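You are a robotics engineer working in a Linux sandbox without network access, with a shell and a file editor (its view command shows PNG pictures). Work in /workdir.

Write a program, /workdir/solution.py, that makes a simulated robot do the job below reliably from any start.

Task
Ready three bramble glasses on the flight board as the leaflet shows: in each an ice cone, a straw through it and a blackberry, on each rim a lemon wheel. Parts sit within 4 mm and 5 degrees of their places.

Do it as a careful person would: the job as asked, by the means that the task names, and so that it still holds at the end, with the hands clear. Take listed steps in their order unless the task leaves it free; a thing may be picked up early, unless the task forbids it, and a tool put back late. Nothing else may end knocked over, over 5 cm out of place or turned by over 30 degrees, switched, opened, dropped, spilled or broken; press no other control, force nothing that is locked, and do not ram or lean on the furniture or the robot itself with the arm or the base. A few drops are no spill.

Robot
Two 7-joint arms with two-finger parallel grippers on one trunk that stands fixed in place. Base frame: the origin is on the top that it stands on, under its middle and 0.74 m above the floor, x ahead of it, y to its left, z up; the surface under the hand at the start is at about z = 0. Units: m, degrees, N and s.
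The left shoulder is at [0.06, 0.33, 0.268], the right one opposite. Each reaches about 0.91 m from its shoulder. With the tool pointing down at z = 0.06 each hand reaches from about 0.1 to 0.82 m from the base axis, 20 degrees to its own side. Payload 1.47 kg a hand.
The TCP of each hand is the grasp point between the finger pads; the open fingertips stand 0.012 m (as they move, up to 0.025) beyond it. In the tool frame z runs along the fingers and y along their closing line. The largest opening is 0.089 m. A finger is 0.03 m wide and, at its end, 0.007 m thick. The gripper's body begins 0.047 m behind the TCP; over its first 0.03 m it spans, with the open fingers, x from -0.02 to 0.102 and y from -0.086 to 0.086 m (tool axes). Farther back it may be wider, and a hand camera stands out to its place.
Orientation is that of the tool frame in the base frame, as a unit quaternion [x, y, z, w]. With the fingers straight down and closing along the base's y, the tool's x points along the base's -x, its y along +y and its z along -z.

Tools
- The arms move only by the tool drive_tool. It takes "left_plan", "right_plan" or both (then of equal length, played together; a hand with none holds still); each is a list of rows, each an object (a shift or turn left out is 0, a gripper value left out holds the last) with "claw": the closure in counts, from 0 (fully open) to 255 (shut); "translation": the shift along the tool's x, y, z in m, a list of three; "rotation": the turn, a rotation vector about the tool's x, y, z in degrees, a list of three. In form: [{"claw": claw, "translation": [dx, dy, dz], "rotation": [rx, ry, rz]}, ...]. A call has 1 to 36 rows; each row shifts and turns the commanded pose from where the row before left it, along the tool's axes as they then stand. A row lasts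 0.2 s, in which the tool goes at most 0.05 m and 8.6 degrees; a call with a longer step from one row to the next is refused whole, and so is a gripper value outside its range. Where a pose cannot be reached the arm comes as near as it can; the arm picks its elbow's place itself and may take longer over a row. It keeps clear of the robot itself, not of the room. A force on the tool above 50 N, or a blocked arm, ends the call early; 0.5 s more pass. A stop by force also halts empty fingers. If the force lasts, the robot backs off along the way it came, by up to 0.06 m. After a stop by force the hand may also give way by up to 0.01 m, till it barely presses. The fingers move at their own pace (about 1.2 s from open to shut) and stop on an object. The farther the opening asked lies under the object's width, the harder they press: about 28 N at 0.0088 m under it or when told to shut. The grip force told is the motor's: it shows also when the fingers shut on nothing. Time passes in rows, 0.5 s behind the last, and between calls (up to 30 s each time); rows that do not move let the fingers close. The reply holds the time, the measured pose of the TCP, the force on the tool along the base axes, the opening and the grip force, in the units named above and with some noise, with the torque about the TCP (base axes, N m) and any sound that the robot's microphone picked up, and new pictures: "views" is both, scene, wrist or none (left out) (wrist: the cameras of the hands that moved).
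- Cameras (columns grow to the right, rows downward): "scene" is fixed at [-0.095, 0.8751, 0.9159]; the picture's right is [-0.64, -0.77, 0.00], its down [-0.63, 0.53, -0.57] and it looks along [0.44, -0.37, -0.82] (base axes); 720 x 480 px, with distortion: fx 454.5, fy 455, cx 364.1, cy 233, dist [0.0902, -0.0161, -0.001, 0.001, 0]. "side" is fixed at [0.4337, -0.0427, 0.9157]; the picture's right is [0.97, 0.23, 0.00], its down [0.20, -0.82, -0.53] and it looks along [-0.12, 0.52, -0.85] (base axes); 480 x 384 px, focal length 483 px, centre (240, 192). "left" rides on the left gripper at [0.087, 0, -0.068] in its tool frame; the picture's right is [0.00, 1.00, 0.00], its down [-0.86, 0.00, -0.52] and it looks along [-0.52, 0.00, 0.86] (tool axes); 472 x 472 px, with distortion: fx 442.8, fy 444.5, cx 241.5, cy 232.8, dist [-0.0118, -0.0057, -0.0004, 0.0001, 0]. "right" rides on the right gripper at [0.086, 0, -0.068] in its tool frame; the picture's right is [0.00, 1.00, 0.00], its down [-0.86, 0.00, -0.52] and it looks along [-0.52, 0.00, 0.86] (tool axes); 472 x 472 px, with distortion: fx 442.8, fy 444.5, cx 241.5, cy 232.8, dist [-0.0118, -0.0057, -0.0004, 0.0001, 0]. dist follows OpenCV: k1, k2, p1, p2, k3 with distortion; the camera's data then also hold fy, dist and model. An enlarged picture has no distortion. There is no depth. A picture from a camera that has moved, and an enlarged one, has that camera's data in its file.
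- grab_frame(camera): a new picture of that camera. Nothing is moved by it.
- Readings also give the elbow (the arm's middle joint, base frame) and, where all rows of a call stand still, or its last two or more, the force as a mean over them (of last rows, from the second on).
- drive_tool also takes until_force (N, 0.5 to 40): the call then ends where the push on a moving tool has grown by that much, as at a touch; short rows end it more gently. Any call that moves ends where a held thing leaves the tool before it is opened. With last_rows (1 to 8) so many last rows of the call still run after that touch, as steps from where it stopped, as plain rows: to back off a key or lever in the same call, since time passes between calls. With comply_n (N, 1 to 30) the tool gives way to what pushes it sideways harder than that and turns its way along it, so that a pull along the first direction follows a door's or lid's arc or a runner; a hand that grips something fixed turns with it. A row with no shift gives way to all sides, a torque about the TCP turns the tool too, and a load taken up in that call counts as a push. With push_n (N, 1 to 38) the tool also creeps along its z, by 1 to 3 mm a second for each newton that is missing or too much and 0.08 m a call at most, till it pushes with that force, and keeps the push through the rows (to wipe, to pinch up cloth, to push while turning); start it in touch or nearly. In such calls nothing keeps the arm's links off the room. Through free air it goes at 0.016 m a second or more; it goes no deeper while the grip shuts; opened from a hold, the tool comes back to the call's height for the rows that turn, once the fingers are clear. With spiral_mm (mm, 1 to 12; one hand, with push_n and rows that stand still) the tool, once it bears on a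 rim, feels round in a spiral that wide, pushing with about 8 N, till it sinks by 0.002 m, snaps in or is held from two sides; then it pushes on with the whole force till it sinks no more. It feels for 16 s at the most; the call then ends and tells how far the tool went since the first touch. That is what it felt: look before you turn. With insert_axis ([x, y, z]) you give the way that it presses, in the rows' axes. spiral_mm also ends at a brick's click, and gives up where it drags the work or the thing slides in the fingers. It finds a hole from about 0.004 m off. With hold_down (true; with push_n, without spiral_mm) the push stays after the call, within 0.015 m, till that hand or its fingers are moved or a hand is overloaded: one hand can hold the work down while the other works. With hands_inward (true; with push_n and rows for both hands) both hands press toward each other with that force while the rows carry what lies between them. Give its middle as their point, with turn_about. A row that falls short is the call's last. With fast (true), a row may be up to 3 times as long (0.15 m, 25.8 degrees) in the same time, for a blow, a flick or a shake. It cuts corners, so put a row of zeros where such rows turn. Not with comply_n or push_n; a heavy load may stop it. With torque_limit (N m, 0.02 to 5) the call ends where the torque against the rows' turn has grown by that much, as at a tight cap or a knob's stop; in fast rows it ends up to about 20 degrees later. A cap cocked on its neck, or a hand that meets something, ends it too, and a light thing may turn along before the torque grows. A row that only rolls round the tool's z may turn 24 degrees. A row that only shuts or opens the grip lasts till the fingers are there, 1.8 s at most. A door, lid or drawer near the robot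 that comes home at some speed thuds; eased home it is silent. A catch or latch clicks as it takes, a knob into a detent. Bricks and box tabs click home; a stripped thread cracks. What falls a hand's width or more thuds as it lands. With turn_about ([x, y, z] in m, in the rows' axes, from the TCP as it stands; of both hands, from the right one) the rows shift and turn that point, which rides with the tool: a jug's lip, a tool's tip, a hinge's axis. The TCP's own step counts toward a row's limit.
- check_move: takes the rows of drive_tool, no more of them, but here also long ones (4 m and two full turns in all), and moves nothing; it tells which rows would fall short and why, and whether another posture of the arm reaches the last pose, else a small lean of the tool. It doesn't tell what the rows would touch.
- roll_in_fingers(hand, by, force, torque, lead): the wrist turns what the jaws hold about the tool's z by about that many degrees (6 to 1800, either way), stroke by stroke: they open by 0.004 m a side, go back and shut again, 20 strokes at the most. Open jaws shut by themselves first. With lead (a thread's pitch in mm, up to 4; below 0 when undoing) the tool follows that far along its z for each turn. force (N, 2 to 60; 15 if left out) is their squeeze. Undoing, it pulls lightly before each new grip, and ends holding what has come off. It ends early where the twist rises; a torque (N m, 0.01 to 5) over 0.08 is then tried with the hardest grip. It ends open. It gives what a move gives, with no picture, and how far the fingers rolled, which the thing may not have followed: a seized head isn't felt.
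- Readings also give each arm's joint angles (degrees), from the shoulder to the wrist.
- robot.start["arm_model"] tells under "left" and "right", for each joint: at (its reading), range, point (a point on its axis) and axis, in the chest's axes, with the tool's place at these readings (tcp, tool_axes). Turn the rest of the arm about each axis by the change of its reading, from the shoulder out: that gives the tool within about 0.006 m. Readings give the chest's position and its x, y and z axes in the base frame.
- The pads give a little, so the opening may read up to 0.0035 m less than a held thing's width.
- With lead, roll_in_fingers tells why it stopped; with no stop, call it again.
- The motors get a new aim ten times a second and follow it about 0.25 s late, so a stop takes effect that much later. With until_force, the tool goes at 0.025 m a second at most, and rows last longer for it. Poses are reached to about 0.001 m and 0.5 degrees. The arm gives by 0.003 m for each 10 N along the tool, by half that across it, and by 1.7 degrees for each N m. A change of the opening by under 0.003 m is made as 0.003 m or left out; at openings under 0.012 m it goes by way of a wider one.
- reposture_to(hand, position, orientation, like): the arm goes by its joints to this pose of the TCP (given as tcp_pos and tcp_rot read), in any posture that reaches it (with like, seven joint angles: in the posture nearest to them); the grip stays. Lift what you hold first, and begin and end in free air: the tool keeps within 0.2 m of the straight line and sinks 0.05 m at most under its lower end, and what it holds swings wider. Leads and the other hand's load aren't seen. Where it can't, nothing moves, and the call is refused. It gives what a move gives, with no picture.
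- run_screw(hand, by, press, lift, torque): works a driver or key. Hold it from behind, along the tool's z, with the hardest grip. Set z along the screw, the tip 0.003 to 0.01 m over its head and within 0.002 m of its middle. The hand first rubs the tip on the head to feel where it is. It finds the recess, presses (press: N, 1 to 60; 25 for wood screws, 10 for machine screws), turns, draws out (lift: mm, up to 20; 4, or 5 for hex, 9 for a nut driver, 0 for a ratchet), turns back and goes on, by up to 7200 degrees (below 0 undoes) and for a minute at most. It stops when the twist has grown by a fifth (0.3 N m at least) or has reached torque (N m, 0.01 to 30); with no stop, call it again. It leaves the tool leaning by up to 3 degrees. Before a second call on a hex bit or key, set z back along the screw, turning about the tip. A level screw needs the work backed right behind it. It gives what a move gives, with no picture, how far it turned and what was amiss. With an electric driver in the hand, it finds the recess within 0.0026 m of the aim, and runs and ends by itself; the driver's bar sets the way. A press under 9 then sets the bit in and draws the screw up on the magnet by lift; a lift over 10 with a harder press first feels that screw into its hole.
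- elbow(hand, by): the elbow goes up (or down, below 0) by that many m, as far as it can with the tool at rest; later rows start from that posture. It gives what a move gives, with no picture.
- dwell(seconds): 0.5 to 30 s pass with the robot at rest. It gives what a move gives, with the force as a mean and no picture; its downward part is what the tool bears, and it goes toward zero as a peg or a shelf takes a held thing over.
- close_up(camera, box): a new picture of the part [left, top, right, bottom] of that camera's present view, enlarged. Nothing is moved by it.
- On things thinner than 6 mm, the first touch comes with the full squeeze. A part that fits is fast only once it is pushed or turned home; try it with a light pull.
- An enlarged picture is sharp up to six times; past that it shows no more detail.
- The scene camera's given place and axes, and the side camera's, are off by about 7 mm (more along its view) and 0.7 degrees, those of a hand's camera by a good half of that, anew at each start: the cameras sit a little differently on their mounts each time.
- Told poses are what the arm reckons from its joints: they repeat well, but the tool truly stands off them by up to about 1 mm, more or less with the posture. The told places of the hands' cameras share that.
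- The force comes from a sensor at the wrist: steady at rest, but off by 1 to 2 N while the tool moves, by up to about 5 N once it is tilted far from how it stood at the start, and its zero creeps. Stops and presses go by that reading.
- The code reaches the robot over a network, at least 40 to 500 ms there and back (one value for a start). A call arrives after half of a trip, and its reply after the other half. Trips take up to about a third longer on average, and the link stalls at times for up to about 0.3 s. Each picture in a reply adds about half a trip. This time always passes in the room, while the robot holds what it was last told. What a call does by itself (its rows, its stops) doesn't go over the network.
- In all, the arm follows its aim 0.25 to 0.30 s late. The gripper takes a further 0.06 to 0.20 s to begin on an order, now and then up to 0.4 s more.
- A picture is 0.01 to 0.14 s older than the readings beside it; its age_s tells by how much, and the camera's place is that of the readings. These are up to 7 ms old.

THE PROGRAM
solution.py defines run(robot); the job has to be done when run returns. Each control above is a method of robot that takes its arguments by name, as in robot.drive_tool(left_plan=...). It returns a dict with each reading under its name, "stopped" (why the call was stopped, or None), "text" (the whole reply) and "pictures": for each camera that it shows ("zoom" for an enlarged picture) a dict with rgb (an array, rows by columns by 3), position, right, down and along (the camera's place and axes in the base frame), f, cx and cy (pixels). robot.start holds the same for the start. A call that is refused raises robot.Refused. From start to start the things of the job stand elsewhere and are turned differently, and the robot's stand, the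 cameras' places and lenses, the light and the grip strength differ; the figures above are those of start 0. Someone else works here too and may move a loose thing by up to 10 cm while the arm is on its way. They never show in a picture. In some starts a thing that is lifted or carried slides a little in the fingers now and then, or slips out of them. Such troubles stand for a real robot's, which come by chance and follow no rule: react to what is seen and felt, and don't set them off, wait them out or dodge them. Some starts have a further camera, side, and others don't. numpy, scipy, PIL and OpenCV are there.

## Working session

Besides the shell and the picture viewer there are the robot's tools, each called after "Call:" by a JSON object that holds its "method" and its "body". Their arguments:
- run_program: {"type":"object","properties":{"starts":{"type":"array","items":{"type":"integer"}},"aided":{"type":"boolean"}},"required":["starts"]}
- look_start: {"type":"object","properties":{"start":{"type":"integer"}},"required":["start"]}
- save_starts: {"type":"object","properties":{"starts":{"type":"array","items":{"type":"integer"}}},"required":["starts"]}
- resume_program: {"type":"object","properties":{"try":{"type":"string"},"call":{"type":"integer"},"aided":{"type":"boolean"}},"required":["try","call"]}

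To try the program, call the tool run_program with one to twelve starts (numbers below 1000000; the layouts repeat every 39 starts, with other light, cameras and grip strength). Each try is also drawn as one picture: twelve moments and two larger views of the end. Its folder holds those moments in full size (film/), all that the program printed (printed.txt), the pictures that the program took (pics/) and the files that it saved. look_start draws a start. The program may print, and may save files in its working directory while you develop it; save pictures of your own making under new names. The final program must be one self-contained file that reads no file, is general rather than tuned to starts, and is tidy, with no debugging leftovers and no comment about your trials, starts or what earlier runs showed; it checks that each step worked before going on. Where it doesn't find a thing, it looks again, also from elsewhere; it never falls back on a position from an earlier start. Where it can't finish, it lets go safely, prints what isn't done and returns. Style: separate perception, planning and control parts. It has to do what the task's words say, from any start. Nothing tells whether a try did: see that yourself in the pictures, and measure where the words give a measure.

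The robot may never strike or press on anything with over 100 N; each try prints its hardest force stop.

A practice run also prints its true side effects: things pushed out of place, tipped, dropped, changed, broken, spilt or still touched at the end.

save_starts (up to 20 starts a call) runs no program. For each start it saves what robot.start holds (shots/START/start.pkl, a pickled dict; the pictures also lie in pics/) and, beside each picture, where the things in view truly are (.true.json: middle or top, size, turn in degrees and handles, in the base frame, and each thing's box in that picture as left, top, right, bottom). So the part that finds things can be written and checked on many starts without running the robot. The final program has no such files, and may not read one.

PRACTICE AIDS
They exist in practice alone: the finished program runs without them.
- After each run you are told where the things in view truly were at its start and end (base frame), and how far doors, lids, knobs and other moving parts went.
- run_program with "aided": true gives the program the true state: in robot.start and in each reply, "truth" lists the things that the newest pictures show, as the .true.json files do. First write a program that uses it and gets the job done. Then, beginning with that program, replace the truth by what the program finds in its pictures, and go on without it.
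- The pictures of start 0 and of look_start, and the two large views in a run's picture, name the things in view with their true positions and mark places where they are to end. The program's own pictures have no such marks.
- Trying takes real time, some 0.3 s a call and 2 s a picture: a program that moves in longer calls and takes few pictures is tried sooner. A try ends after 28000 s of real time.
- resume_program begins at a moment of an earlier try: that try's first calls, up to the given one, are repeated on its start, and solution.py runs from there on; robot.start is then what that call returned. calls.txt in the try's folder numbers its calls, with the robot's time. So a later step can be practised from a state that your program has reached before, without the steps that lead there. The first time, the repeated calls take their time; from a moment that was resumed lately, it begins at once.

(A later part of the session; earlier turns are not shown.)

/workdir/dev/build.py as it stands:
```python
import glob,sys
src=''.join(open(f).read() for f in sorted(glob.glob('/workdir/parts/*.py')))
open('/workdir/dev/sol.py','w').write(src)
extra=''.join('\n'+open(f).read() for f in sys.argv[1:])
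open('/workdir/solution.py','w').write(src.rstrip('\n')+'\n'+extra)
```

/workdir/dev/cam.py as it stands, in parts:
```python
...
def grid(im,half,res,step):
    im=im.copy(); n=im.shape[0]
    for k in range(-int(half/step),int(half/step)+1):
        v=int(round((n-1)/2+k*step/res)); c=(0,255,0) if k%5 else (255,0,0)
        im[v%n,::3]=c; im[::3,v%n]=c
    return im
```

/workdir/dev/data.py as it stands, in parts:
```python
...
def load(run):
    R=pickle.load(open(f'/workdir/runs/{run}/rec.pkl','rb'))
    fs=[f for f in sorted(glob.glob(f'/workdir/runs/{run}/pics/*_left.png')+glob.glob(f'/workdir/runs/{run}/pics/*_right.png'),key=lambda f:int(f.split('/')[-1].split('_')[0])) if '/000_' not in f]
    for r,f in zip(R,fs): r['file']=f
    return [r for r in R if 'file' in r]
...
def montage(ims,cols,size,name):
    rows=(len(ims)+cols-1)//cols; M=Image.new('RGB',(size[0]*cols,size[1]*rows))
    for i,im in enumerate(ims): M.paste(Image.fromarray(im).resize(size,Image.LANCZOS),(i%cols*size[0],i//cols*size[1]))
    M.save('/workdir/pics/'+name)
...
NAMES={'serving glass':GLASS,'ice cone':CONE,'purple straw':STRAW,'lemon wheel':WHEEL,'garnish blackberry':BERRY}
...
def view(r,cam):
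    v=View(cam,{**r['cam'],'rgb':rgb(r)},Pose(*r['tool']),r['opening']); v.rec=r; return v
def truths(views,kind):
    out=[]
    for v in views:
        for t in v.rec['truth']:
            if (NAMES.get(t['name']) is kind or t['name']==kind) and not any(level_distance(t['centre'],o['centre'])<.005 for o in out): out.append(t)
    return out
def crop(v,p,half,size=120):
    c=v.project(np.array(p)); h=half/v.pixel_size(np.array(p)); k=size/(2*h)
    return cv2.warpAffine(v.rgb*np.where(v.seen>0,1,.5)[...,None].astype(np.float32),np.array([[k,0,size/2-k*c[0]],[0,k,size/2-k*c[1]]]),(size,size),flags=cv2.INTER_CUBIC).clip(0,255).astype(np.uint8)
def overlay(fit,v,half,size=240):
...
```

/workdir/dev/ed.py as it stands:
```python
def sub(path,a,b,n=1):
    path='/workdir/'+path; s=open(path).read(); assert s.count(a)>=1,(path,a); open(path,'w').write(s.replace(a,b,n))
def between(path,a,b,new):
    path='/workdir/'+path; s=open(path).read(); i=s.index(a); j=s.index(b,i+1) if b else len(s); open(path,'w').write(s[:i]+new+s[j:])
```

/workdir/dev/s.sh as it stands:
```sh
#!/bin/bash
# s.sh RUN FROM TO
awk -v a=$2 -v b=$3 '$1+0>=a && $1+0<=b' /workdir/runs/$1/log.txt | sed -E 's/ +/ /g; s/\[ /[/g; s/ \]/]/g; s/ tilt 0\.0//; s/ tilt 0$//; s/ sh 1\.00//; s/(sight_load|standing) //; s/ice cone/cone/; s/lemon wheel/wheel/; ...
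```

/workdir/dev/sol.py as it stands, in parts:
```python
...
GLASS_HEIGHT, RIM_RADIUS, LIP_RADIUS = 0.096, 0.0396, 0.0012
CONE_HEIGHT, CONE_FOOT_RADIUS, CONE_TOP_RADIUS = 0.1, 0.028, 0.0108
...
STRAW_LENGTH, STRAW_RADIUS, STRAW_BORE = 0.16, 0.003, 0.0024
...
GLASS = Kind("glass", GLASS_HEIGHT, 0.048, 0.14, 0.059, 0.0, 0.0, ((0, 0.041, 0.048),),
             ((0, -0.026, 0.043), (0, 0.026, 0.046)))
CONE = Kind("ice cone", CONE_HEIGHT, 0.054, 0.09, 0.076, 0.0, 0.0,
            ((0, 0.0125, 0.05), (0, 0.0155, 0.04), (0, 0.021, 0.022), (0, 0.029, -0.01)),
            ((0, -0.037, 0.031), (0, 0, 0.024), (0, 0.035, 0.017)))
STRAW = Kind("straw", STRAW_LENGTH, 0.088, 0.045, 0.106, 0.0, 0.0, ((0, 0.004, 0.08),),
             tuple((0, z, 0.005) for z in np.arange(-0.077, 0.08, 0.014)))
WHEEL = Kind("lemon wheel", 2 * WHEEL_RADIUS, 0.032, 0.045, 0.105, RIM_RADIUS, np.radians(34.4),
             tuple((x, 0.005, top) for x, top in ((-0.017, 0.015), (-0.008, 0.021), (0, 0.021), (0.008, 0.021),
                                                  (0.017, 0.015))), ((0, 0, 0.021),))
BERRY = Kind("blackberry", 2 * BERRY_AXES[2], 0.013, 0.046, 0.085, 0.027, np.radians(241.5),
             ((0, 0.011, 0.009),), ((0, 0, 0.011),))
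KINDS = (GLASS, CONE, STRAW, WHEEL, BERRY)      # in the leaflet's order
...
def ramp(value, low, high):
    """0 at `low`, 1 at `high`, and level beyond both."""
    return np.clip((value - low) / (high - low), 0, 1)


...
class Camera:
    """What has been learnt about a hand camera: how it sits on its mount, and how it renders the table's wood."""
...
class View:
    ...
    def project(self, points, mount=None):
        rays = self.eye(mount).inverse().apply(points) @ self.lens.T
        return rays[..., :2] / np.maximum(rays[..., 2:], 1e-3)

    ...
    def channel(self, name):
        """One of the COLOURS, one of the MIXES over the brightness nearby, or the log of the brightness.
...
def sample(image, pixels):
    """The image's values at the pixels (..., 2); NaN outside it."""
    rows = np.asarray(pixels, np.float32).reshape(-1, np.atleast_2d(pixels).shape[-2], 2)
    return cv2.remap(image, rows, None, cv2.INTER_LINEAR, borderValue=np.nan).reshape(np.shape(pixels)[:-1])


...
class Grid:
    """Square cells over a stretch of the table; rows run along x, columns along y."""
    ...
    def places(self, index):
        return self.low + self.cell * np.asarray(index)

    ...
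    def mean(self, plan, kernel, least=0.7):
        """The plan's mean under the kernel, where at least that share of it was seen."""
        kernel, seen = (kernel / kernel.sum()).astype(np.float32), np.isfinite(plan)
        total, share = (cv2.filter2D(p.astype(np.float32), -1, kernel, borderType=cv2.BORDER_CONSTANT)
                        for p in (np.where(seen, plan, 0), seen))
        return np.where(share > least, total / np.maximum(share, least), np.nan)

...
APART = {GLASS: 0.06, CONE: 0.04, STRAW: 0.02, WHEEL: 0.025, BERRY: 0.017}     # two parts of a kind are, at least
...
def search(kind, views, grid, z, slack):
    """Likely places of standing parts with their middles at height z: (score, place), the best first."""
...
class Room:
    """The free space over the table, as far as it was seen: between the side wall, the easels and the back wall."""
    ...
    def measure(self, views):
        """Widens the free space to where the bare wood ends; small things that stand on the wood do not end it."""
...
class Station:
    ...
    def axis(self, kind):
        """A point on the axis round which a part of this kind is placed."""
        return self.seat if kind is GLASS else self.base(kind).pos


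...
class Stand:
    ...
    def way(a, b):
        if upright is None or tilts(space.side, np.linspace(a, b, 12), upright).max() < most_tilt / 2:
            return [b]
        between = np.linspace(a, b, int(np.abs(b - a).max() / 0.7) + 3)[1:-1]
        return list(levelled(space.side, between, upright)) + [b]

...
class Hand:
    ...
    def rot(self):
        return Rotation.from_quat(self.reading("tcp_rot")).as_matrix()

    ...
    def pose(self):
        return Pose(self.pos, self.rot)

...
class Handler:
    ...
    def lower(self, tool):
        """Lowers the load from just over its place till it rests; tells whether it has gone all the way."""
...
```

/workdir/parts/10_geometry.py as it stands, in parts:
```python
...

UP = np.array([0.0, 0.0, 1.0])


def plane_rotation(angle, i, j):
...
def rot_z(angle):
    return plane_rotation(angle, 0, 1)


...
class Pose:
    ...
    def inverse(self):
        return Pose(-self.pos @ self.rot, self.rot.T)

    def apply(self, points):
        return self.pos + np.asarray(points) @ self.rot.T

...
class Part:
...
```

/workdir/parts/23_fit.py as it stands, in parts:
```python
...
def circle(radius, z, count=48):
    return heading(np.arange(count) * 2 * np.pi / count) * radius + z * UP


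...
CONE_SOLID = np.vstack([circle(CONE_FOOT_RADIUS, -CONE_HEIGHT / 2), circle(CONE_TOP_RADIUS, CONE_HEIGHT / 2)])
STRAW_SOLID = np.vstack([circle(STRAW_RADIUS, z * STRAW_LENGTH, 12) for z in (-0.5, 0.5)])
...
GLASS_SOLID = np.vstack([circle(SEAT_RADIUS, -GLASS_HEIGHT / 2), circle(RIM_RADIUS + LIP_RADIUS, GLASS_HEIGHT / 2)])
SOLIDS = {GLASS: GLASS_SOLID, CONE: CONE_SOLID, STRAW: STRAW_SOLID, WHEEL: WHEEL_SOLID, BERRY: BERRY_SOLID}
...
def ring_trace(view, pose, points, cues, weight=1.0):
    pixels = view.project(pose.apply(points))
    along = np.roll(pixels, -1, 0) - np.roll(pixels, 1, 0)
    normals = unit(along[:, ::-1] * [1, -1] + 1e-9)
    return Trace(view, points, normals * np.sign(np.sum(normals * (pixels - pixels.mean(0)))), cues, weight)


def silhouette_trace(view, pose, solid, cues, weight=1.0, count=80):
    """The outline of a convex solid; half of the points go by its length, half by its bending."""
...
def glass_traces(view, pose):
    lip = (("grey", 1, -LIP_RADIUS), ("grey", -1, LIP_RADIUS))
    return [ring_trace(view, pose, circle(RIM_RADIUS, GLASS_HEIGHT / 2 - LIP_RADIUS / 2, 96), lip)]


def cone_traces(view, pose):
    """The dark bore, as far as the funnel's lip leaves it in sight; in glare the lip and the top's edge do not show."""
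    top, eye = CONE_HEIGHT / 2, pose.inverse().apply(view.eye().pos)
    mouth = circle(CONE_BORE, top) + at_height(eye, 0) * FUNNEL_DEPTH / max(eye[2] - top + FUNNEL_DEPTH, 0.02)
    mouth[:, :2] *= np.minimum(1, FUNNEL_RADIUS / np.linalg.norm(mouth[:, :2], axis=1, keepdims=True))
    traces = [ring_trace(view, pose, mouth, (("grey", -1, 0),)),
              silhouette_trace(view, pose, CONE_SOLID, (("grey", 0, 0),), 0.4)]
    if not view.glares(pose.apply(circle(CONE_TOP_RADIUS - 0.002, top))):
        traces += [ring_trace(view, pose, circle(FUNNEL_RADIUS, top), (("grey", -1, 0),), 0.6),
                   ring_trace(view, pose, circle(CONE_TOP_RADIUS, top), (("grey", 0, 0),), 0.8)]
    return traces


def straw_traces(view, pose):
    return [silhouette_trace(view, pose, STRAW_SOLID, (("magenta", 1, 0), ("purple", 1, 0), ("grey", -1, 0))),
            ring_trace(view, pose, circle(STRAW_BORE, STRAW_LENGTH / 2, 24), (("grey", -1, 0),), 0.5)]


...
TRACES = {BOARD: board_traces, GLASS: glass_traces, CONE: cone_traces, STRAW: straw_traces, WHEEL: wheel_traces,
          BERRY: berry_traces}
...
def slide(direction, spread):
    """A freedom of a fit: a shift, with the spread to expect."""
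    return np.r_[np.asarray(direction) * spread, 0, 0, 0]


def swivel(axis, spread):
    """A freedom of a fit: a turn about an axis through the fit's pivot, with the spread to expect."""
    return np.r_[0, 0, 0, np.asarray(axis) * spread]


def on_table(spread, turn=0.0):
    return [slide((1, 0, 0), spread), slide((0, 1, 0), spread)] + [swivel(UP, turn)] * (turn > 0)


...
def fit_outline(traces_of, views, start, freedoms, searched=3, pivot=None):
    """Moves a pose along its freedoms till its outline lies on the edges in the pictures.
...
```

Call:
{"method": "run_program", "body": {"starts": [0,1,8,9], "aided": true}}

```text
start 0: the program ran to its end; ended at 547 s after 444 calls; force stops 0; side effects: fl cone0 was dropped, not set down; fl cone2 was dropped, not set down; fl glass1 was dropped, not set down; fl glass2 was dropped, not set down; picture: runs/054_start0/film.png
truly, at the start (base frame, m): flight board middle [0.223, 0.578, 0.009], turned 133.0 degrees; serving glass middle [0.193, 0.843, 0.048], turned 82.0 degrees; ice cone middle [0.28, 0.293, 0.054], turned -88.0 degrees; purple straw middle [0.425, 0.192, 0.088], turned -90.0 degrees; garnish blackberry middle [0.459, 0.494, 0.013], turned -10.0 degrees; lemon wheel middle [0.443, 0.65, 0.032], turned 27.0 degrees; serving glass middle [0.465, 0.779, 0.048], turned 56.0 degrees; ice cone middle [0.37, 0.295, 0.054], turned -18.0 degrees; purple straw middle [0.47, 0.192, 0.088], turned -90.0 degrees; garnish blackberry middle [0.459, 0.448, 0.013], turned -1.0 degrees; lemon wheel middle [0.464, 0.61, 0.032], turned 27.0 degrees; serving glass middle [0.328, 0.805, 0.048], turned -157.0 degrees; ice cone middle [0.46, 0.298, 0.054], turned 52.0 degrees; purple straw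 middle [0.515, 0.192, 0.088], turned -90.0 degrees; garnish blackberry middle [0.459, 0.402, 0.013], turned 8.0 degrees; lemon wheel middle [0.484, 0.57, 0.032], turned 27.0 degrees
truly, at the end (base frame, m): flight board middle [0.223, 0.578, 0.009], turned 133.0 degrees; serving glass middle [0.193, 0.843, 0.048], turned 82.0 degrees; ice cone middle [0.272, 0.306, 0.054], turned -95.0 degrees; purple straw middle [0.428, 0.191, 0.088], turned -90.0 degrees; garnish blackberry middle [0.523, 0.415, 0.008], turned -108.0 degrees; lemon wheel middle [0.387, 0.634, 0.021], turned 27.0 degrees; serving glass middle [0.406, 0.731, 0.048], turned 57.0 degrees; ice cone middle [0.37, 0.295, 0.054], turned -18.0 degrees; purple straw middle [0.4, 0.299, 0.015], turned 19.0 degrees; garnish blackberry middle [0.462, 0.491, 0.013], turned -1.0 degrees; lemon wheel middle [0.464, 0.61, 0.032], turned 26.0 degrees; serving glass middle [0.395, 0.84, 0.039], turned 141.0 degrees; ice cone middle [0.446, 0.417, 0.026], turned -40.0 degrees; purple straw middle [0.409, 0.291, 0.015], turned 19.0 degrees; garnish blackberry middle [0.475, 0.423, 0.013], turned 14.0 degrees; lemon wheel middle [0.433, 0.55, 0.004], turned 28.0 degrees

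start 1: the program ran to its end; ended at 758 s after 472 calls; force stops 0; side effects: fl glass0 broken; fl straw2 broken; fl cone0 was dropped, not set down; fl cone2 was dropped, not set down; fl glass1 was dropped, not set down; picture: runs/054_start1/film.png
truly, at the start (base frame, m): flight board middle [0.258, 0.394, 0.009], turned -96.0 degrees; serving glass middle [0.085, 0.576, 0.048], turned -146.0 degrees; ice cone middle [0.231, 0.142, 0.054], turned -97.0 degrees; purple straw middle [0.242, -0.007, 0.088], turned -101.0 degrees; garnish blackberry middle [0.405, 0.357, 0.013], turned -4.0 degrees; lemon wheel middle [0.424, 0.542, 0.032], turned -12.0 degrees; serving glass middle [0.232, 0.691, 0.048], turned 21.0 degrees; ice cone middle [0.32, 0.131, 0.054], turned -27.0 degrees; purple straw middle [0.286, -0.015, 0.088], turned -101.0 degrees; garnish blackberry middle [0.41, 0.311, 0.013], turned 5.0 degrees; lemon wheel middle [0.414, 0.498, 0.032], turned -12.0 degrees; serving glass middle [0.487, 0.688, 0.048], turned -118.0 degrees; ice cone middle [0.41, 0.12, 0.054], turned 43.0 degrees; purple straw middle [0.331, -0.024, 0.088], turned -101.0 degrees; garnish blackberry middle [0.416, 0.266, 0.013], turned 14.0 degrees; lemon wheel middle [0.405, 0.454, 0.032], turned -12.0 degrees
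truly, at the end (base frame, m): flight board middle [0.258, 0.394, 0.009], turned -96.0 degrees; serving glass middle [5.785, -4.38, -60.724], turned -179.0 degrees; ice cone middle [0.27, 0.025, 0.019], turned -120.0 degrees; purple straw middle [0.312, 0.065, 0.012], turned 40.0 degrees; garnish blackberry middle [0.406, 0.357, 0.013], turned -15.0 degrees; lemon wheel middle [0.374, 0.498, 0.021], turned -12.0 degrees; serving glass middle [0.124, 0.637, 0.039], turned 85.0 degrees; ice cone middle [0.32, 0.131, 0.054], turned -27.0 degrees; purple straw middle [0.29, 0.122, 0.015], turned 32.0 degrees; garnish blackberry middle [0.346, 0.347, 0.008], turned -6.0 degrees; lemon wheel middle [0.415, 0.499, 0.032], turned -11.0 degrees; serving glass middle [0.487, 0.688, 0.048], turned -118.0 degrees; ice cone middle [0.407, 0.253, 0.027], turned -137.0 degrees; purple straw middle [0.337, -0.022, 0.088], turned -103.0 degrees; garnish blackberry middle [0.434, 0.269, 0.014], turned -9.0 degrees; lemon wheel middle [0.418, 0.413, 0.021], turned 167.0 degrees

start 8: the program ran to its end; ended at 461 s after 349 calls; force stops 0; side effects: fl glass0 was dropped, not set down; fl cone1 was dropped, not set down; fl cone0 was dropped, not set down; picture: runs/054_start8/film.png
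truly, at the start (base frame, m): flight board middle [0.288, 0.083, 0.009], turned -96.0 degrees; serving glass middle [0.284, 0.329, 0.048], turned -84.0 degrees; ice cone middle [0.257, -0.177, 0.054], turned -91.0 degrees; purple straw middle [0.394, -0.285, 0.088], turned -108.0 degrees; garnish blackberry middle [0.438, 0.053, 0.013], turned -13.0 degrees; lemon wheel middle [0.413, 0.236, 0.032], turned 9.0 degrees; serving glass middle [0.53, 0.373, 0.048], turned -116.0 degrees; ice cone middle [0.347, -0.179, 0.054], turned -21.0 degrees; purple straw middle [0.437, -0.299, 0.088], turned -107.0 degrees; garnish blackberry middle [0.436, 0.007, 0.013], turned -4.0 degrees; lemon wheel middle [0.42, 0.191, 0.032], turned 9.0 degrees; serving glass middle [0.195, 0.439, 0.048], turned 102.0 degrees; ice cone middle [0.437, -0.18, 0.054], turned 49.0 degrees; purple straw middle [0.48, -0.313, 0.088], turned -108.0 degrees; garnish blackberry middle [0.434, -0.039, 0.013], turned 5.0 degrees; lemon wheel middle [0.427, 0.147, 0.032], turned 9.0 degrees
truly, at the end (base frame, m): flight board middle [0.288, 0.083, 0.009], turned -96.0 degrees; serving glass middle [0.293, 0.39, 0.039], turned -20.0 degrees; ice cone middle [0.269, -0.041, 0.035], turned 133.0 degrees; purple straw middle [0.394, -0.285, 0.088], turned -108.0 degrees; garnish blackberry middle [0.438, 0.053, 0.013], turned -13.0 degrees; lemon wheel middle [0.412, 0.236, 0.032], turned 10.0 degrees; serving glass middle [0.53, 0.373, 0.048], turned -116.0 degrees; ice cone middle [0.403, -0.149, 0.029], turned 158.0 degrees; purple straw middle [0.437, -0.299, 0.088], turned -107.0 degrees; garnish blackberry middle [0.358, 0.069, 0.008], turned 20.0 degrees; lemon wheel middle [0.404, 0.127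, 0.007], turned -153.0 degrees; serving glass middle [0.195, 0.439, 0.048], turned 102.0 degrees; ice cone middle [0.438, -0.18, 0.054], turned 49.0 degrees; purple straw middle [0.48, -0.313, 0.088], turned -108.0 degrees; garnish blackberry middle [0.355, 0.013, 0.008], turned -94.0 degrees; lemon wheel middle [0.388, 0.088, 0.008], turned 73.0 degrees

start 9: the program ran to its end; ended at 635 s after 417 calls; force stops 0; side effects: fl glass0 was dropped, not set down; fl cone1 was dropped, not set down; fl cone0 was dropped, not set down; fl glass2 was dropped, not set down; picture: runs/054_start9/film.png
truly, at the start (base frame, m): flight board middle [0.215, 0.028, 0.009], turned 112.0 degrees; serving glass middle [0.25, 0.277, 0.048], turned -73.0 degrees; ice cone middle [0.3, -0.22, 0.054], turned -90.0 degrees; purple straw middle [0.402, -0.328, 0.088], turned -108.0 degrees; garnish blackberry middle [0.435, 0.005, 0.013], turned -19.0 degrees; lemon wheel middle [0.38, 0.197, 0.032], turned 2.0 degrees; serving glass middle [0.375, 0.328, 0.048], turned -72.0 degrees; ice cone middle [0.39, -0.22, 0.054], turned -20.0 degrees; purple straw middle [0.445, -0.341, 0.088], turned -108.0 degrees; garnish blackberry middle [0.428, -0.041, 0.013], turned -10.0 degrees; lemon wheel middle [0.381, 0.152, 0.032], turned 2.0 degrees; serving glass middle [0.511, 0.439, 0.048], turned -73.0 degrees; ice cone middle [0.48, -0.22, 0.054], turned 50.0 degrees; purple straw middle [0.488, -0.355, 0.088], turned -108.0 degrees; garnish blackberry middle [0.421, -0.086, 0.013], turned -1.0 degrees; lemon wheel middle [0.382, 0.107, 0.032], turned 2.0 degrees
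truly, at the end (base frame, m): flight board middle [0.215, 0.028, 0.009], turned 112.0 degrees; serving glass middle [0.253, 0.337, 0.039], turned -16.0 degrees; ice cone middle [0.382, -0.139, 0.02], turned -97.0 degrees; purple straw middle [0.402, -0.328, 0.088], turned -108.0 degrees; garnish blackberry middle [0.436, 0.005, 0.013], turned -26.0 degrees; lemon wheel middle [0.38, 0.197, 0.032], turned 1.0 degrees; serving glass middle [0.375, 0.328, 0.048], turned -71.0 degrees; ice cone middle [0.36, -0.225, 0.024], turned -57.0 degrees; purple straw middle [0.445, -0.341, 0.088], turned -108.0 degrees; garnish blackberry middle [0.193, 0.029, 0.019], turned -130.0 degrees; lemon wheel middle [0.335, 0.077, 0.008], turned 44.0 degrees; serving glass middle [0.353, 0.415, 0.038], turned -162.0 degrees; ice cone middle [0.48, -0.221, 0.054], turned 50.0 degrees; purple straw middle [0.488, -0.355, 0.088], turned -108.0 degrees; garnish blackberry middle [0.421, -0.086, 0.013], turned -1.0 degrees; lemon wheel middle [0.332, 0.057, 0.003], turned 2.0 degrees
```

```bash
cd /workdir && for r in runs/054*; do echo $r; grep -E "FELL|^ *[0-9]+ SETBACK|Error" $r/log.txt | sed -E 's/ +/ /g; s/\[ /[/g; s/\. / /g; s/\.\]/]/g' | cut -c1-110; done; cat runs/054_start1/printed.txt | tail -5
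```

```text
runs/054_start0
 89 FELL blackberry [523 415 8] -108.0 62 from [458.4 493.9 33.9] views 31
 108 SETBACK a blackberry was not found
 135 FELL lemon wheel [464 610 32] 26.0 0 from [463.8 610.1 62.6] views 41
 169 FELL lemon wheel [387 634 21] 27.0 0 from [443.8 651.2 62.3] views 49
 202 FELL lemon wheel [433 550 4] 28.0 90 from [483.2 570.1 62.1] views 57
 235 FELL straw [428 191 88] -90.0 3 from [425.3 192.5 162.3] views 65
 269 FELL straw [406 300 15] 30.0 90 from [469.3 192.6 161.9] views 73
 303 FELL straw [405 302 15] 30.0 90 from [514.1 191.6 162.6] views 81
 337 FELL ice cone [446 417 26] -40.0 103 from [461.1 299 105.4] views 89
 369 FELL ice cone [272 306 54] -95.0 0 from [280.8 292.8 106.1] views 97
 403 FELL glass [406 731 48] 57.0 0 from [463.6 780.3 84.7] views 105
 436 FELL glass [395 840 39] 141.0 87 from [327.4 805.8 83.1] views 113
runs/054_start1
 100 FELL blackberry [406 357 13] -15.0 0 from [404.4 356.4 34.4] views 37
 133 FELL blackberry [346 347 8] -6.0 62 from [410.5 311.1 34.6] views 45
 166 FELL lemon wheel [415 499 32] -11.0 0 from [415.1 497.6 61.8] views 53
 199 FELL lemon wheel [418 413 21] 167.0 152 from [405.5 454.1 61.2] views 61
 232 FELL lemon wheel [374 498 21] -12.0 0 from [422.5 542.2 62.4] views 69
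 266 FELL straw [336 -22 88] -108.0 5 from [329.6 -23.6 162.5] views 77
 304 FELL straw [271 129 15] 8.0 90 from [286.2 -15.8 161.8] views 85
 338 FELL straw [239 106 69] -95.0 33 from [242 -7.3 162.7] views 93
 372 FELL ice cone [270 25 19] -120.0 100 from [231 142.1 106.7] views 101
 405 FELL ice cone [407 253 27] -137.0 104 from [409.5 120.7 105.6] views 109
 439 FELL glass [5785 -4380 -60724] -179.0 71 from [86.3 575.8 83.3] views 117
 464 FELL glass [124 637 39] 85.0 87 from [233.5 690 83.8] views 121
runs/054_start8
 97 FELL blackberry [355 13 8] -94.0 118 from [433.6 -38.8 34.1] views 34
 130 FELL blackberry [358 69 8] 20.0 118 from [436.2 7.8 33.3] views 42
 163 FELL lemon wheel [412 236 32] 10.0 0 from [412.3 236 62.4] views 50
 196 FELL lemon wheel [388 89 8] 72.0 77 from [427 147.1 62.3] views 58
 229 FELL lemon wheel [404 127 7] -153.0 88 from [420.4 191.1 63 ] views 66
 238 SETBACK the arm finds no way there
 241 SETBACK the arm finds no way there
 244 SETBACK the arm finds no way there
 271 FELL ice cone [269 -41 35] 133.0 105 from [257.8 -176.5 104.7] views 74
 304 FELL ice cone [403 -149 29] 158.0 107 from [347.5 -178.4 105.6] views 82
 313 SETBACK the arm finds no way there
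 341 FELL glass [293 390 39] -20.0 87 from [284.7 328.7 84.5] views 90
runs/054_start9
 130 FELL blackberry [436 5 13] -26.0 0 from [435.4 5.1 34.5] views 50
 163 FELL blackberry [193 29 19] -130.0 62 from [427.1 -40.3 33.4] views 58
 196 FELL lemon wheel [380 197 32] 1.0 0 from [378.7 197.7 61.8] views 66
 229 FELL lemon wheel [332 57 3] 2.0 90 from [382.6 107.5 61.7] views 74
 262 FELL lemon wheel [335 77 8] 44.0 90 from [380.5 151.8 62.3] views 82
 271 SETBACK the arm finds no way there
 274 SETBACK the arm finds no way there
 277 SETBACK the arm finds no way there
 304 FELL ice cone [389 -145 19] -87.0 100 from [300.2 -219.7 105.8] views 90
 337 FELL ice cone [382 -139 20] -97.0 100 from [390.4 -219.3 105.8] views 98
 376 FELL glass [353 415 38] -162.0 87 from [511.5 438.2 84 ] views 106
 409 FELL glass [253 337 39] -16.0 87 from [250.8 276.5 84.2] views 114
```

```bash
cd /workdir && dev/s.sh 054_start1 232 305 | grep -v " v[0-9]"; grep -h "closed  *[56]\.[0-9] mm" runs/05[02]*/log.txt | awk '{print $5}' | sort -n | tr '\n' ' '
```

```text
 232 FELL wheel [374. 498. 21.] -12.0 0 from [422.5 542.2 62.4] views 69
 240 == drop straw 0 [330.8 -24.6 88.]
 256 feel False [-0.8 0.6 -0.] [0.5 0.1 0.2] lean 0
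 257 closed 3.5 mm 25.4 N lean 0
 259 !! drive_tool None ['heard: thud'] [329.8 -24. 272.1]
 266 FELL straw [336. -22. 88.] -108.0 5 from [329.6 -23.6 162.5] views 77
 278 == drop straw 1 [286.8 -15.7 88.]
 294 feel False [-0.2 -0.2 -0.9] [0.3 -0.3 0.3] lean -0
 295 closed 5.5 mm 5.4 N lean -0
 297 !! drive_tool None ['heard: thud'] [275.6 144.3 321.9]
 304 FELL straw [271. 129. 15.] 8.0 90 from [286.2 -15.8 161.8] views 85
1.8 2.0 2.1 2.2 2.3 2.4 2.4 2.4 2.5 2.5 2.5 2.7 2.7 2.8 2.9 2.9 2.9 2.9 2.9 3.0 3.1 3.1 3.1 3.2 3.3 3.5 3.6 3.6 3.7 3.8 3.8 3.9 4.0 4.0 4.4 4.6 4.8 4.8 4.9 5.0 5.1 5.1 5.1 
```

```bash
cd /workdir && cat > dev/fell.py <<'E'
from data import *
import re
def cases(runs):
    out=[]
    for run in runs:
        R=load(run); cam=Camera(); cam.wood=R[-1]['wood']; cam.mount=R[-1]['mount']
        room=Room(); room.measure([view(r,cam) for r in R if 'find_wall' in r['tag'] or 'sweep' in r['tag']][:14])
        for l in open(f'/workdir/runs/{run}/log.txt'):
            m=re.search(r'FELL (.*?) \[(.*?)\] (\S+) (\S+) from .* views (\d+)',l)
            if m:
                k=[k for k in KINDS if k.name==m[1]][0]; c=np.array(m[2].split(),float)/1000; i=int(m[5])
                if c[2]<0: continue
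                V=[view(r,cam) for r in R[i:i+6]]
                t=min((t for v in V[2:] for t in v.rec['truth'] if NAMES.get(t['name']) is k),key=lambda t:np.linalg.norm(t['centre']-c))
                out.append(dict(run=run,kind=k,t=t,c=np.array(t['centre']),V=V,room=room))
    return out
DROPS=['054_start0','054_start1','054_start8','054_start9']
if __name__=='__main__':
    C=cases(DROPS)
    ims=[crop(c['V'][4],c['c'],.04 if c['kind'] is WHEEL else .1,200) for k in (WHEEL,STRAW) for c in C if c['kind'] is k]
    montage(ims,6,(200,200),'m1.png')
E
cd dev && python3 fell.py
```

```text
(no output)
```

View /workdir/pics/m1.png

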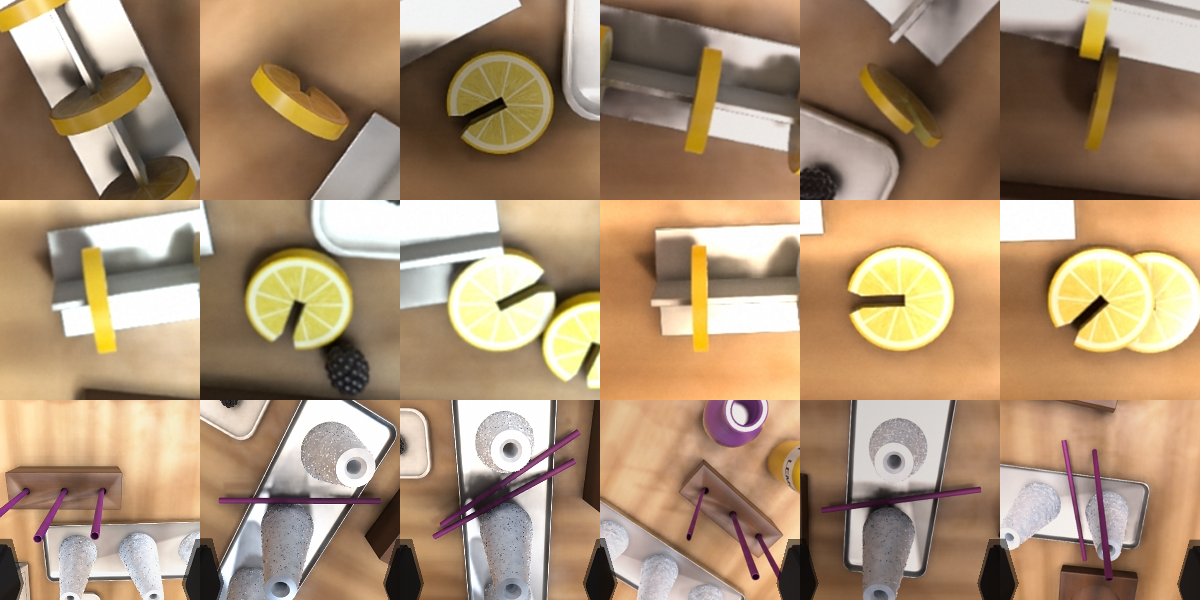

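```bash
cd /workdir && python3 - <<'E'
import glob,re,collections
out=collections.defaultdict(list)
for f in sorted(glob.glob('runs/0[2345]*/log.txt')):
    L=open(f).read().split('\n'); last=0
    for l in L:
        m=re.match(r'\s*(\d+)\s+feel',l)
        if m: last=int(m[1])
        m=re.match(r'\s*(\d+)\s+closed ([\d.]+) mm ([\d.]+) N',l)
        if m and float(m[2])<9 : out[('drop' if '054' in f else 'job'),'S' if float(m[2])<6.15 else 'W',int(m[1])-last].append((float(m[2]),float(m[3])))
for k in sorted(out):
    v=out[k]; print(k,len(v),'open',min(a for a,b in v),max(a for a,b in v),'force',sorted(b for a,b in v)[-8:])
E
grep -l "broken\|dent\|spoil" runs/*/printed.txt | head; ls dev/*.py | tr '\n' ' '
```

```text
('drop', 'S', 1) 11 open 3.5 6.1 force [5.0, 5.4, 21.2, 21.2, 21.5, 21.9, 22.1, 25.4]
('drop', 'W', 1) 7 open 6.6 7.2 force [2.5, 2.9, 3.0, 3.2, 4.6, 4.7, 5.0]
('job', 'S', 1) 31 open 0.0 6.1 force [3.9, 3.9, 4.1, 4.6, 13.6, 16.3, 19.0, 22.6]
('job', 'S', 3) 56 open 5.5 6.1 force [5.1, 5.1, 5.1, 5.2, 5.3, 5.3, 5.3, 5.3]
('job', 'W', 1) 7 open 6.5 7.4 force [1.6, 1.8, 2.2, 2.4, 2.8, 3.2, 10.2]
('job', 'W', 3) 64 open 6.6 7.3 force [3.2, 3.2, 3.3, 3.4, 3.4, 3.6, 3.6, 3.8]
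('job', 'W', 5) 20 open 6.7 7.2 force [2.4, 2.4, 2.4, 2.5, 2.7, 2.8, 2.8, 3.1]
('job', 'W', 7) 1 open 6.7 6.7 force [1.8]
dev/base.py dev/build.py dev/cam.py dev/carve.py dev/data.py dev/debug.py dev/drop.py dev/ed.py dev/exp1.py dev/exp10.py dev/exp11.py dev/exp12.py dev/exp2.py dev/exp3.py dev/exp4.py dev/exp4h.py dev/exp5.py dev/exp6.py dev/exp7.py dev/exp8.py dev/exp9.py dev/feas.py dev/fell.py dev/fit2.py dev/fitself.py dev/job_aided.py dev/kin.py dev/kin0.py dev/lay.py dev/meas.py dev/mont.py dev/ov.py dev/plantest.py dev/room.py dev/sol.py dev/st.py dev/state.py dev/summ.py dev/t.py dev/tb2.py dev/tb3.py dev/tbare.py dev/tberry.py dev/tcal.py dev/tcalx.py dev/tchain.py dev/tcone.py dev/tdrift.py dev/terr.py dev/tfacet.py dev/tfit.py dev/theld.py dev/tlead.py dev/tmid.py dev/trel.py dev/tsearch.py dev/tshow.py dev/tstock.py dev/tsurvey.py dev/ttrue.py dev/tvar.py 
```

```bash
cd /workdir/dev && python3 - <<'E'
from fell import *
C=cases(DROPS)
ims=[crop(c['V'][2+i%2],c['c'],.085,200) for k in (CONE,GLASS) for i,c in enumerate([c for c in C if c['kind'] is k and c['t']['tilt']>20][:6])]
montage(ims,6,(200,200),'m1.png')
E
```

```text
(no output)
```

View /workdir/pics/m1.png

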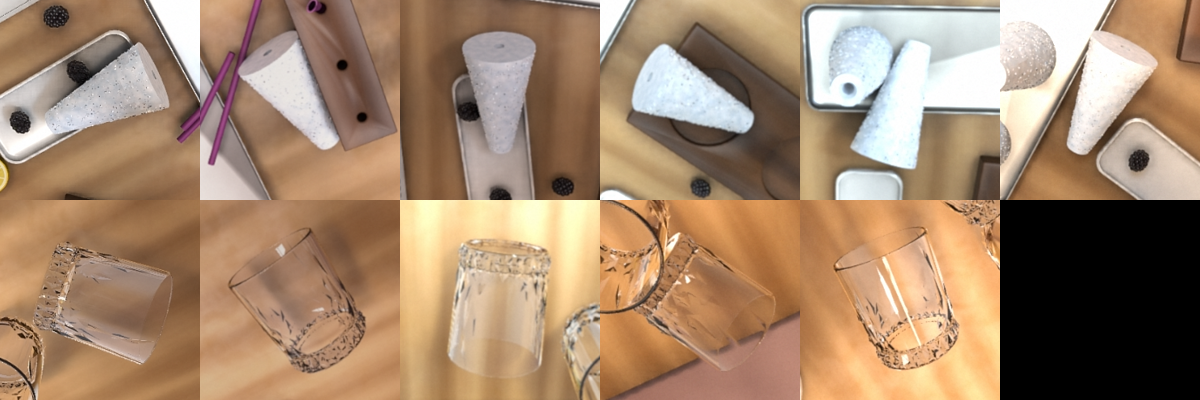

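```bash
cd /workdir && cat > parts/25_fallen.py <<'E'
# ======================================================================================
# Perception: parts that have fallen
# ======================================================================================

def blurred(image, width):
    return np.where(np.isfinite(image), cv2.GaussianBlur(np.nan_to_num(image), (0, 0), width), np.nan)


def small_spots(image, width):
    """What is left of the image when all that is `width` pixels wide or more is taken away."""
    return image - cv2.morphologyEx(np.nan_to_num(image), cv2.MORPH_OPEN, np.ones((width, width), np.uint8))


def dark_lines(view):
    return blurred(ramp(small_spots(6 - view.channel("light"), 5), 0.04, 0.25), 2.5)


def flanks(half_widths, heights):
    """Points on both sides of a lying part's axis."""
    return np.array([[0, side * y, z] for y, z in zip(half_widths, heights) for side in (-1, 1)])


def attitudes(tilts, step, turn=rot_y):
    return np.array([rot_z(yaw) @ turn(tilt) for tilt in np.radians(tilts)
                     for yaw in np.linspace(0, 2 * np.pi, int(360 / step * max(np.sin(tilt), 0.5)), False)])


@dataclass(frozen=True)
class Clue:
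    """How a fallen part shows: `image` is high at the points `on` and low at the points `off`, in the part's frame."""
    image: callable
    on: np.ndarray
    off: np.ndarray
    heights: np.ndarray     # that its middle may have
    turns: np.ndarray       # that it may have


AXIS = np.linspace(-1, 1, 9)
CLUES = {
    GLASS: Clue(lambda view: 1.5 * dark_lines(view),
                np.vstack([flanks([0.038] * 9, 0.04 * AXIS), circle(0.033, -0.04, 16), circle(0.039, 0.047, 12)]),
                np.vstack([flanks([0.048] * 9, 0.04 * AXIS), flanks([0.015] * 9, 0.008 + 0.015 * AXIS)]),
                np.array([0.039]), attitudes([87], 8)),
    CONE: Clue(lambda view: blurred(view.channel("pale"), 2),
               flanks(0.015 - 0.008 * AXIS, 0.046 * AXIS), flanks(0.027 - 0.009 * AXIS, 0.055 * AXIS),
               np.array([0.02, 0.028, 0.036]), attitudes([101], 8)),
    STRAW: Clue(lambda view: blurred(small_spots(view.channel("purple"), 17), 2),
                0.078 * AXIS[:, None] * UP, np.array([-0.09, 0.09])[:, None] * UP,
                np.arange(0.003, 0.13, 0.004), attitudes(np.arange(90, 0, -5), 3)),
    WHEEL: Clue(lambda view: blurred(view.channel("yellow"), 2),
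                circle(0.018, 0, 12)[:, [0, 2, 1]], circle(0.028, 0, 8)[:, [0, 2, 1]],
                np.arange(0.004, 0.045, 0.004), attitudes([0, 25, 50, 70, 90], 15, rot_x)),
    BERRY: Clue(lambda view: blurred(ramp(small_spots(6 - view.channel("light"), 45), 0.3, 1.2), 1.5),
                circle(0.006, 0, 8), circle(0.015, 0, 12), np.arange(0.008, 0.036, 0.004), attitudes([0], 60)),
}


def search_fallen(kind, views, grid):
    """The likeliest poses of fallen parts, well apart from each other, each with a few rivals nearby."""
    clue = CLUES[kind]
    images = [clue.image(view) for view in views]

    def mean_at(points):
        values = [np.nan_to_num(sample(image, view.project(points)), nan=0.1) for view, image in zip(views, images)]
        return (np.min(values, 0) + np.mean(values, 0)).mean(-1) / 2

    cells = grid.places(np.argwhere(np.ones(grid.shape)))
    middles = np.vstack([np.c_[cells, np.full(len(cells), z)] for z in clue.heights])
    if kind is not GLASS:
        hints = np.concatenate([mean_at(chunk[:, None]) for chunk in np.array_split(middles, len(clue.heights))])
        middles = np.random.default_rng(0).permutation(middles[hints > 0.35])[:2000000 // len(clue.turns)]
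    if not len(middles):
        return []
    scores = np.array([mean_at(middles[:, None] + clue.on @ turn.T) - mean_at(middles[:, None] + clue.off @ turn.T)
                       - (middles[:, 2] + (SOLIDS[kind] @ turn[2]).min() < -0.004) for turn in clue.turns])
    found = []
    while len(found) < 5 and scores.max() > 0.2:
        turn, middle = np.unravel_index(scores.argmax(), scores.shape)
        found.append((scores.max(), Pose(middles[middle], clue.turns[turn])))
        scores[:, np.linalg.norm(middles - middles[middle], axis=1) < APART[kind]] = 0
    return found


def fit_fallen(part, views):
    """Fits a part that may lie or lean in any way."""
    axes = part.pose.rot.T[{WHEEL: [0, 2], BERRY: [2]}.get(part.kind, [0, 1])]
    turn = {STRAW: 0.03, WHEEL: 0.15, BERRY: 0.5}.get(part.kind, 0.07)
    for share in (1, 0.5):
        freedoms = on_table(0.002 * share) + [slide(UP, 0.003 * share)] + [swivel(axis, turn * share) for axis in axes]
        fit = fit_outline(TRACES[part.kind], views, part.pose, freedoms, len(freedoms))
        part = Part(part.kind, fit.pose)
    return fit
E
python3 - <<'E'
import sys; sys.path.insert(0,'/workdir/dev')
from ed import *
sub('parts/23_fit.py','''    return [ring_trace(view, pose, circle(RIM_RADIUS, GLASS_HEIGHT / 2 - LIP_RADIUS / 2, 96), lip)]
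''','''    traces = [ring_trace(view, pose, circle(RIM_RADIUS, GLASS_HEIGHT / 2 - LIP_RADIUS / 2, 96), lip, 0.3 if pose.tilt > LYING else 1)]
    if pose.tilt > LYING:
        traces.append(silhouette_trace(view, pose, GLASS_SOLID, (("grey", 0, 0),)))
    return traces
''')
sub('parts/23_fit.py','''    top, eye = CONE_HEIGHT / 2, pose.inverse().apply(view.eye().pos)
''','''    if pose.tilt > LYING:
        return [silhouette_trace(view, pose, CONE_SOLID, (("grey", 1, 0), ("grey", 0, 0), ("pale", 1, 0)))]
    top, eye = CONE_HEIGHT / 2, pose.inverse().apply(view.eye().pos)
''')
sub('parts/23_fit.py','''    return [silhouette_trace(view, pose, STRAW_SOLID, (("magenta", 1, 0), ("purple", 1, 0), ("grey", -1, 0))),
            ring_trace(view, pose, circle(STRAW_BORE, STRAW_LENGTH / 2, 24), (("grey", -1, 0),), 0.5)]
''','''    traces = [silhouette_trace(view, pose, STRAW_SOLID, (("magenta", 1, 0), ("purple", 1, 0), ("grey", -1, 0))),
              ring_trace(view, pose, circle(STRAW_BORE, STRAW_LENGTH / 2, 24), (("grey", -1, 0),), 0.5)]
    return traces[:1] if pose.tilt > LYING else traces
''')
sub('parts/10_geometry.py','''UP = np.array([0.0, 0.0, 1.0])
''','''UP = np.array([0.0, 0.0, 1.0])
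LYING = 0.6     # a part that is tilted by more than this no longer stands
''')
E
python3 dev/build.py && cat > dev/tfall.py <<'E'
from fell import *
import time
C=cases(DROPS); ims=[]
for k in [k for k in KINDS if k.name[0] in sys.argv[1] or k.name.split()[-1][0] in sys.argv[1].lower() and 0] if 0 else [KINDS[int(i)] for i in sys.argv[1]]:
    for c in C:
        if c['kind'] is not k or (k in(CONE,GLASS) and c['t']['tilt']<20): continue
        V=c['V'][2:4]; t0=time.time(); g=Grid(c['c'][:2]-.2,c['c'][:2]+.2,.004)
        F=search_fallen(k,V,g); t1=time.time(); fits=[fit_fallen(Part(k,p),V) for s,p in F]
        T=truths(c['V'],k); o=''
        for (s,p),f in zip(F,fits):
            t=min(T,key=lambda t:np.linalg.norm(t['centre']-f.pose.pos)); e=(f.pose.pos-t['centre'])*1000
            if np.linalg.norm(e)<12: o+=' [%s%.2f q%.2f e%s t%.0f/%d]'%('*' if np.linalg.norm(t['centre']-c['c'])<.003 else '',s,f.quality,e.round().astype(int),np.degrees(np.arcsin(abs(f.pose.rot[2,1])) if k is WHEEL else f.pose.tilt),t['tilt'])
            else: o+=' (%.2f q%.2f)'%(s,f.quality)
        print(k.name[-5:],c['run'][-2:],'%.0fs+%.0f'%(t1-t0,time.time()-t1),re.sub(r' +',' ',o).replace('[ ','['))
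        if fits: f=min(fits,key=lambda f:np.linalg.norm(f.pose.pos-c['c'])); ims.append(overlay(f,V[0],{WHEEL:.035,BERRY:.025}.get(k,.09),200))
montage(ims,6,(200,200),'m1.png')
E
cd dev && python3 tfall.py 01234
```

```text
glass t0 3s+1  [*0.22 q0.29 e[1 0 -4] t88/87]
glass t1 2s+1  [*0.21 q0.26 e[2 0 -3] t87/87]
glass t8 2s+0 
glass t9 3s+0 
glass t9 3s+1  [*0.24 q0.32 e[1 0 -6] t88/87]
 cone t0 1s+2  (0.70 q0.20) (0.64 q0.23) (0.61 q0.20) (0.60 q0.23) (0.59 q0.28)
 cone t1 1s+2  [*0.94 q0.47 e[1 0 -1] t99/100] (0.57 q0.24) (0.54 q0.12) (0.53 q0.24) (0.48 q0.15)
 cone t1 1s+2  (0.66 q0.21) (0.65 q0.17) [*0.64 q0.46 e[0 -1 1] t103/104] (0.60 q0.26) (0.58 q0.28)
 cone t8 1s+2  [*0.98 q0.56 e[0 -1 3] t105/105] (0.82 q0.34) (0.64 q0.18) (0.62 q0.28) (0.57 q0.18)
 cone t8 1s+2  [0.89 q0.54 e[1 -1 0] t103/105] (0.64 q0.23) (0.56 q0.23) (0.53 q0.16) (0.53 q0.17)
 cone t9 1s+2  [*0.74 q0.58 e[0 0 4] t101/100] (0.62 q0.22) (0.62 q0.14) (0.62 q0.24) (0.55 q0.21)
 cone t9 1s+2  [*0.97 q0.64 e[1 -1 3] t102/100] (0.62 q0.24) (0.60 q0.17) (0.60 q0.32) (0.57 q0.15)
straw t0 1s+3  [*0.68 q0.56 e[1 0 1] t3/3] [0.54 q0.57 e[-1 -1 1] t1/0] (0.51 q0.39) (0.47 q0.26) [0.43 q0.41 e[1 0 11] t5/0]
straw t0 1s+2  [*0.79 q0.62 e[0 0 0] t89/90] (0.42 q0.68) [*0.39 q0.46 e[-5 10 1] t89/90] (0.38 q0.42) (0.36 q0.45)
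straw t0 2s+2  [*0.84 q0.64 e[0 0 -1] t90/90] (0.66 q0.44) [0.65 q0.59 e[0 0 -1] t90/90] (0.53 q0.44) (0.45 q0.45)
straw t1 1s+3  [*0.55 q0.44 e[-1 0 -1] t5/5] [0.49 q0.59 e[0 3 -1] t2/0] [0.44 q0.57 e[1 1 -1] t0/0] (0.42 q0.23) (0.40 q0.41)
straw t1 1s+2  [*0.76 q0.62 e[0 0 -1] t90/90] [*0.57 q0.62 e[0 1 -1] t89/90] (0.49 q0.46) (0.39 q0.48) (0.38 q0.44)
straw t1 1s+2  [*0.75 q0.68 e[0 0 -1] t32/33] [0.62 q0.64 e[0 1 -2] t89/90] [0.55 q0.37 e[-1 0 -6] t6/5] [*0.47 q0.33 e[-1 6 9] t33/33] (0.44 q0.32)
wheel t0 0s+1  [0.54 q0.46 e[0 1 0] t1/0] [*0.47 q0.43 e[0 0 0] t0/0] [0.46 q0.43 e[0 0 0] t0/0]
wheel t0 0s+2  [*0.52 q0.42 e[0 0 0] t0/0] [0.47 q0.38 e[0 0 0] t0/0] [0.47 q0.42 e[0 0 1] t0/0] (0.30 q0.28) (0.23 q0.21)
wheel t0 0s+1  [0.58 q0.42 e[-1 0 0] t0/0] [0.55 q0.46 e[0 0 0] t0/0]
wheel t1 0s+1  [*0.40 q0.47 e[0 -2 -1] t2/0] [0.40 q0.39 e[0 0 0] t1/0] [0.32 q0.45 e[1 0 0] t0/0] (0.20 q0.20)
wheel t1 0s+1  [0.41 q0.41 e[1 0 -2] t1/0] [0.35 q0.48 e[1 -1 -2] t0/0] [*0.31 q0.36 e[1 -1 -4] t4/152]
wheel t1 0s+2  [0.35 q0.32 e[1 -2 -2] t5/152] [0.32 q0.48 e[0 -1 -1] t2/0] [*0.28 q0.22 e[6 3 3] t3/0] (0.25 q0.14)
wheel t8 0s+1  [0.25 q0.37 e[0 0 0] t1/0] [*0.21 q0.45 e[0 0 -1] t2/0]
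wheel t8 0s+1  [0.47 q0.39 e[0 0 1] t1/0] [0.43 q0.45 e[0 0 0] t0/0]
wheel t8 0s+0  [0.39 q0.43 e[1 0 2] t0/0]
wheel t9 0s+0  [*0.27 q0.39 e[0 0 -2] t1/0]
wheel t9 0s+1  [0.57 q0.36 e[1 0 0] t3/0] [0.54 q0.45 e[0 0 -1] t0/0]
wheel t9 0s+1  [0.53 q0.34 e[1 0 -1] t3/0] [*0.43 q0.22 e[1 -2 3] t74/90] (0.32 q0.24) (0.27 q0.19)
berry t0 0s+0  [0.98 q0.71 e[0 0 0] t0/0] [0.97 q0.69 e[-1 0 1] t0/0] [0.69 q0.69 e[-1 0 1] t0/0] [*0.66 q0.62 e[0 0 1] t0/62] [0.56 q0.71 e[0 0 0] t0/0]
berry t1 0s+0  [*0.96 q0.73 e[0 -1 -1] t0/0] [0.96 q0.71 e[0 -1 -1] t0/0] [0.93 q0.72 e[1 -1 -1] t0/0] [*0.55 q0.73 e[0 -1 -1] t0/0] [0.55 q0.72 e[1 -1 -1] t0/0]
berry t1 0s+0  [0.95 q0.69 e[0 0 -1] t0/0] [0.85 q0.72 e[0 -1 -1] t0/0] [*0.77 q0.68 e[0 0 0] t0/62] [0.48 q0.72 e[0 -1 -1] t0/0] [*0.41 q0.68 e[0 0 0] t0/62]
berry t8 0s+0  [0.93 q0.73 e[0 0 -1] t0/0] [0.87 q0.75 e[0 0 0] t0/0] [0.48 q0.75 e[0 0 0] t0/0] [0.45 q0.73 e[0 0 -1] t0/0] [*0.43 q0.58 e[0 0 1] t0/118]
berry t8 0s+0  [0.96 q0.67 e[0 0 -1] t0/0] [0.64 q0.57 e[0 0 1] t0/118] [*0.59 q0.56 e[0 0 1] t0/118] [0.48 q0.67 e[0 0 -1] t0/0] (0.33 q0.41)
berry t9 0s+0  [*0.98 q0.70 e[0 0 0] t0/0] [0.95 q0.75 e[-1 0 -1] t0/0] [0.95 q0.72 e[0 0 -1] t0/0] [0.75 q0.72 e[0 0 -1] t0/0] [0.66 q0.75 e[-1 0 -1] t0/0]
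berry t9 0s+0  [*0.45 q0.55 e[1 0 1] t0/62] [*0.36 q0.55 e[1 0 1] t0/62]
```

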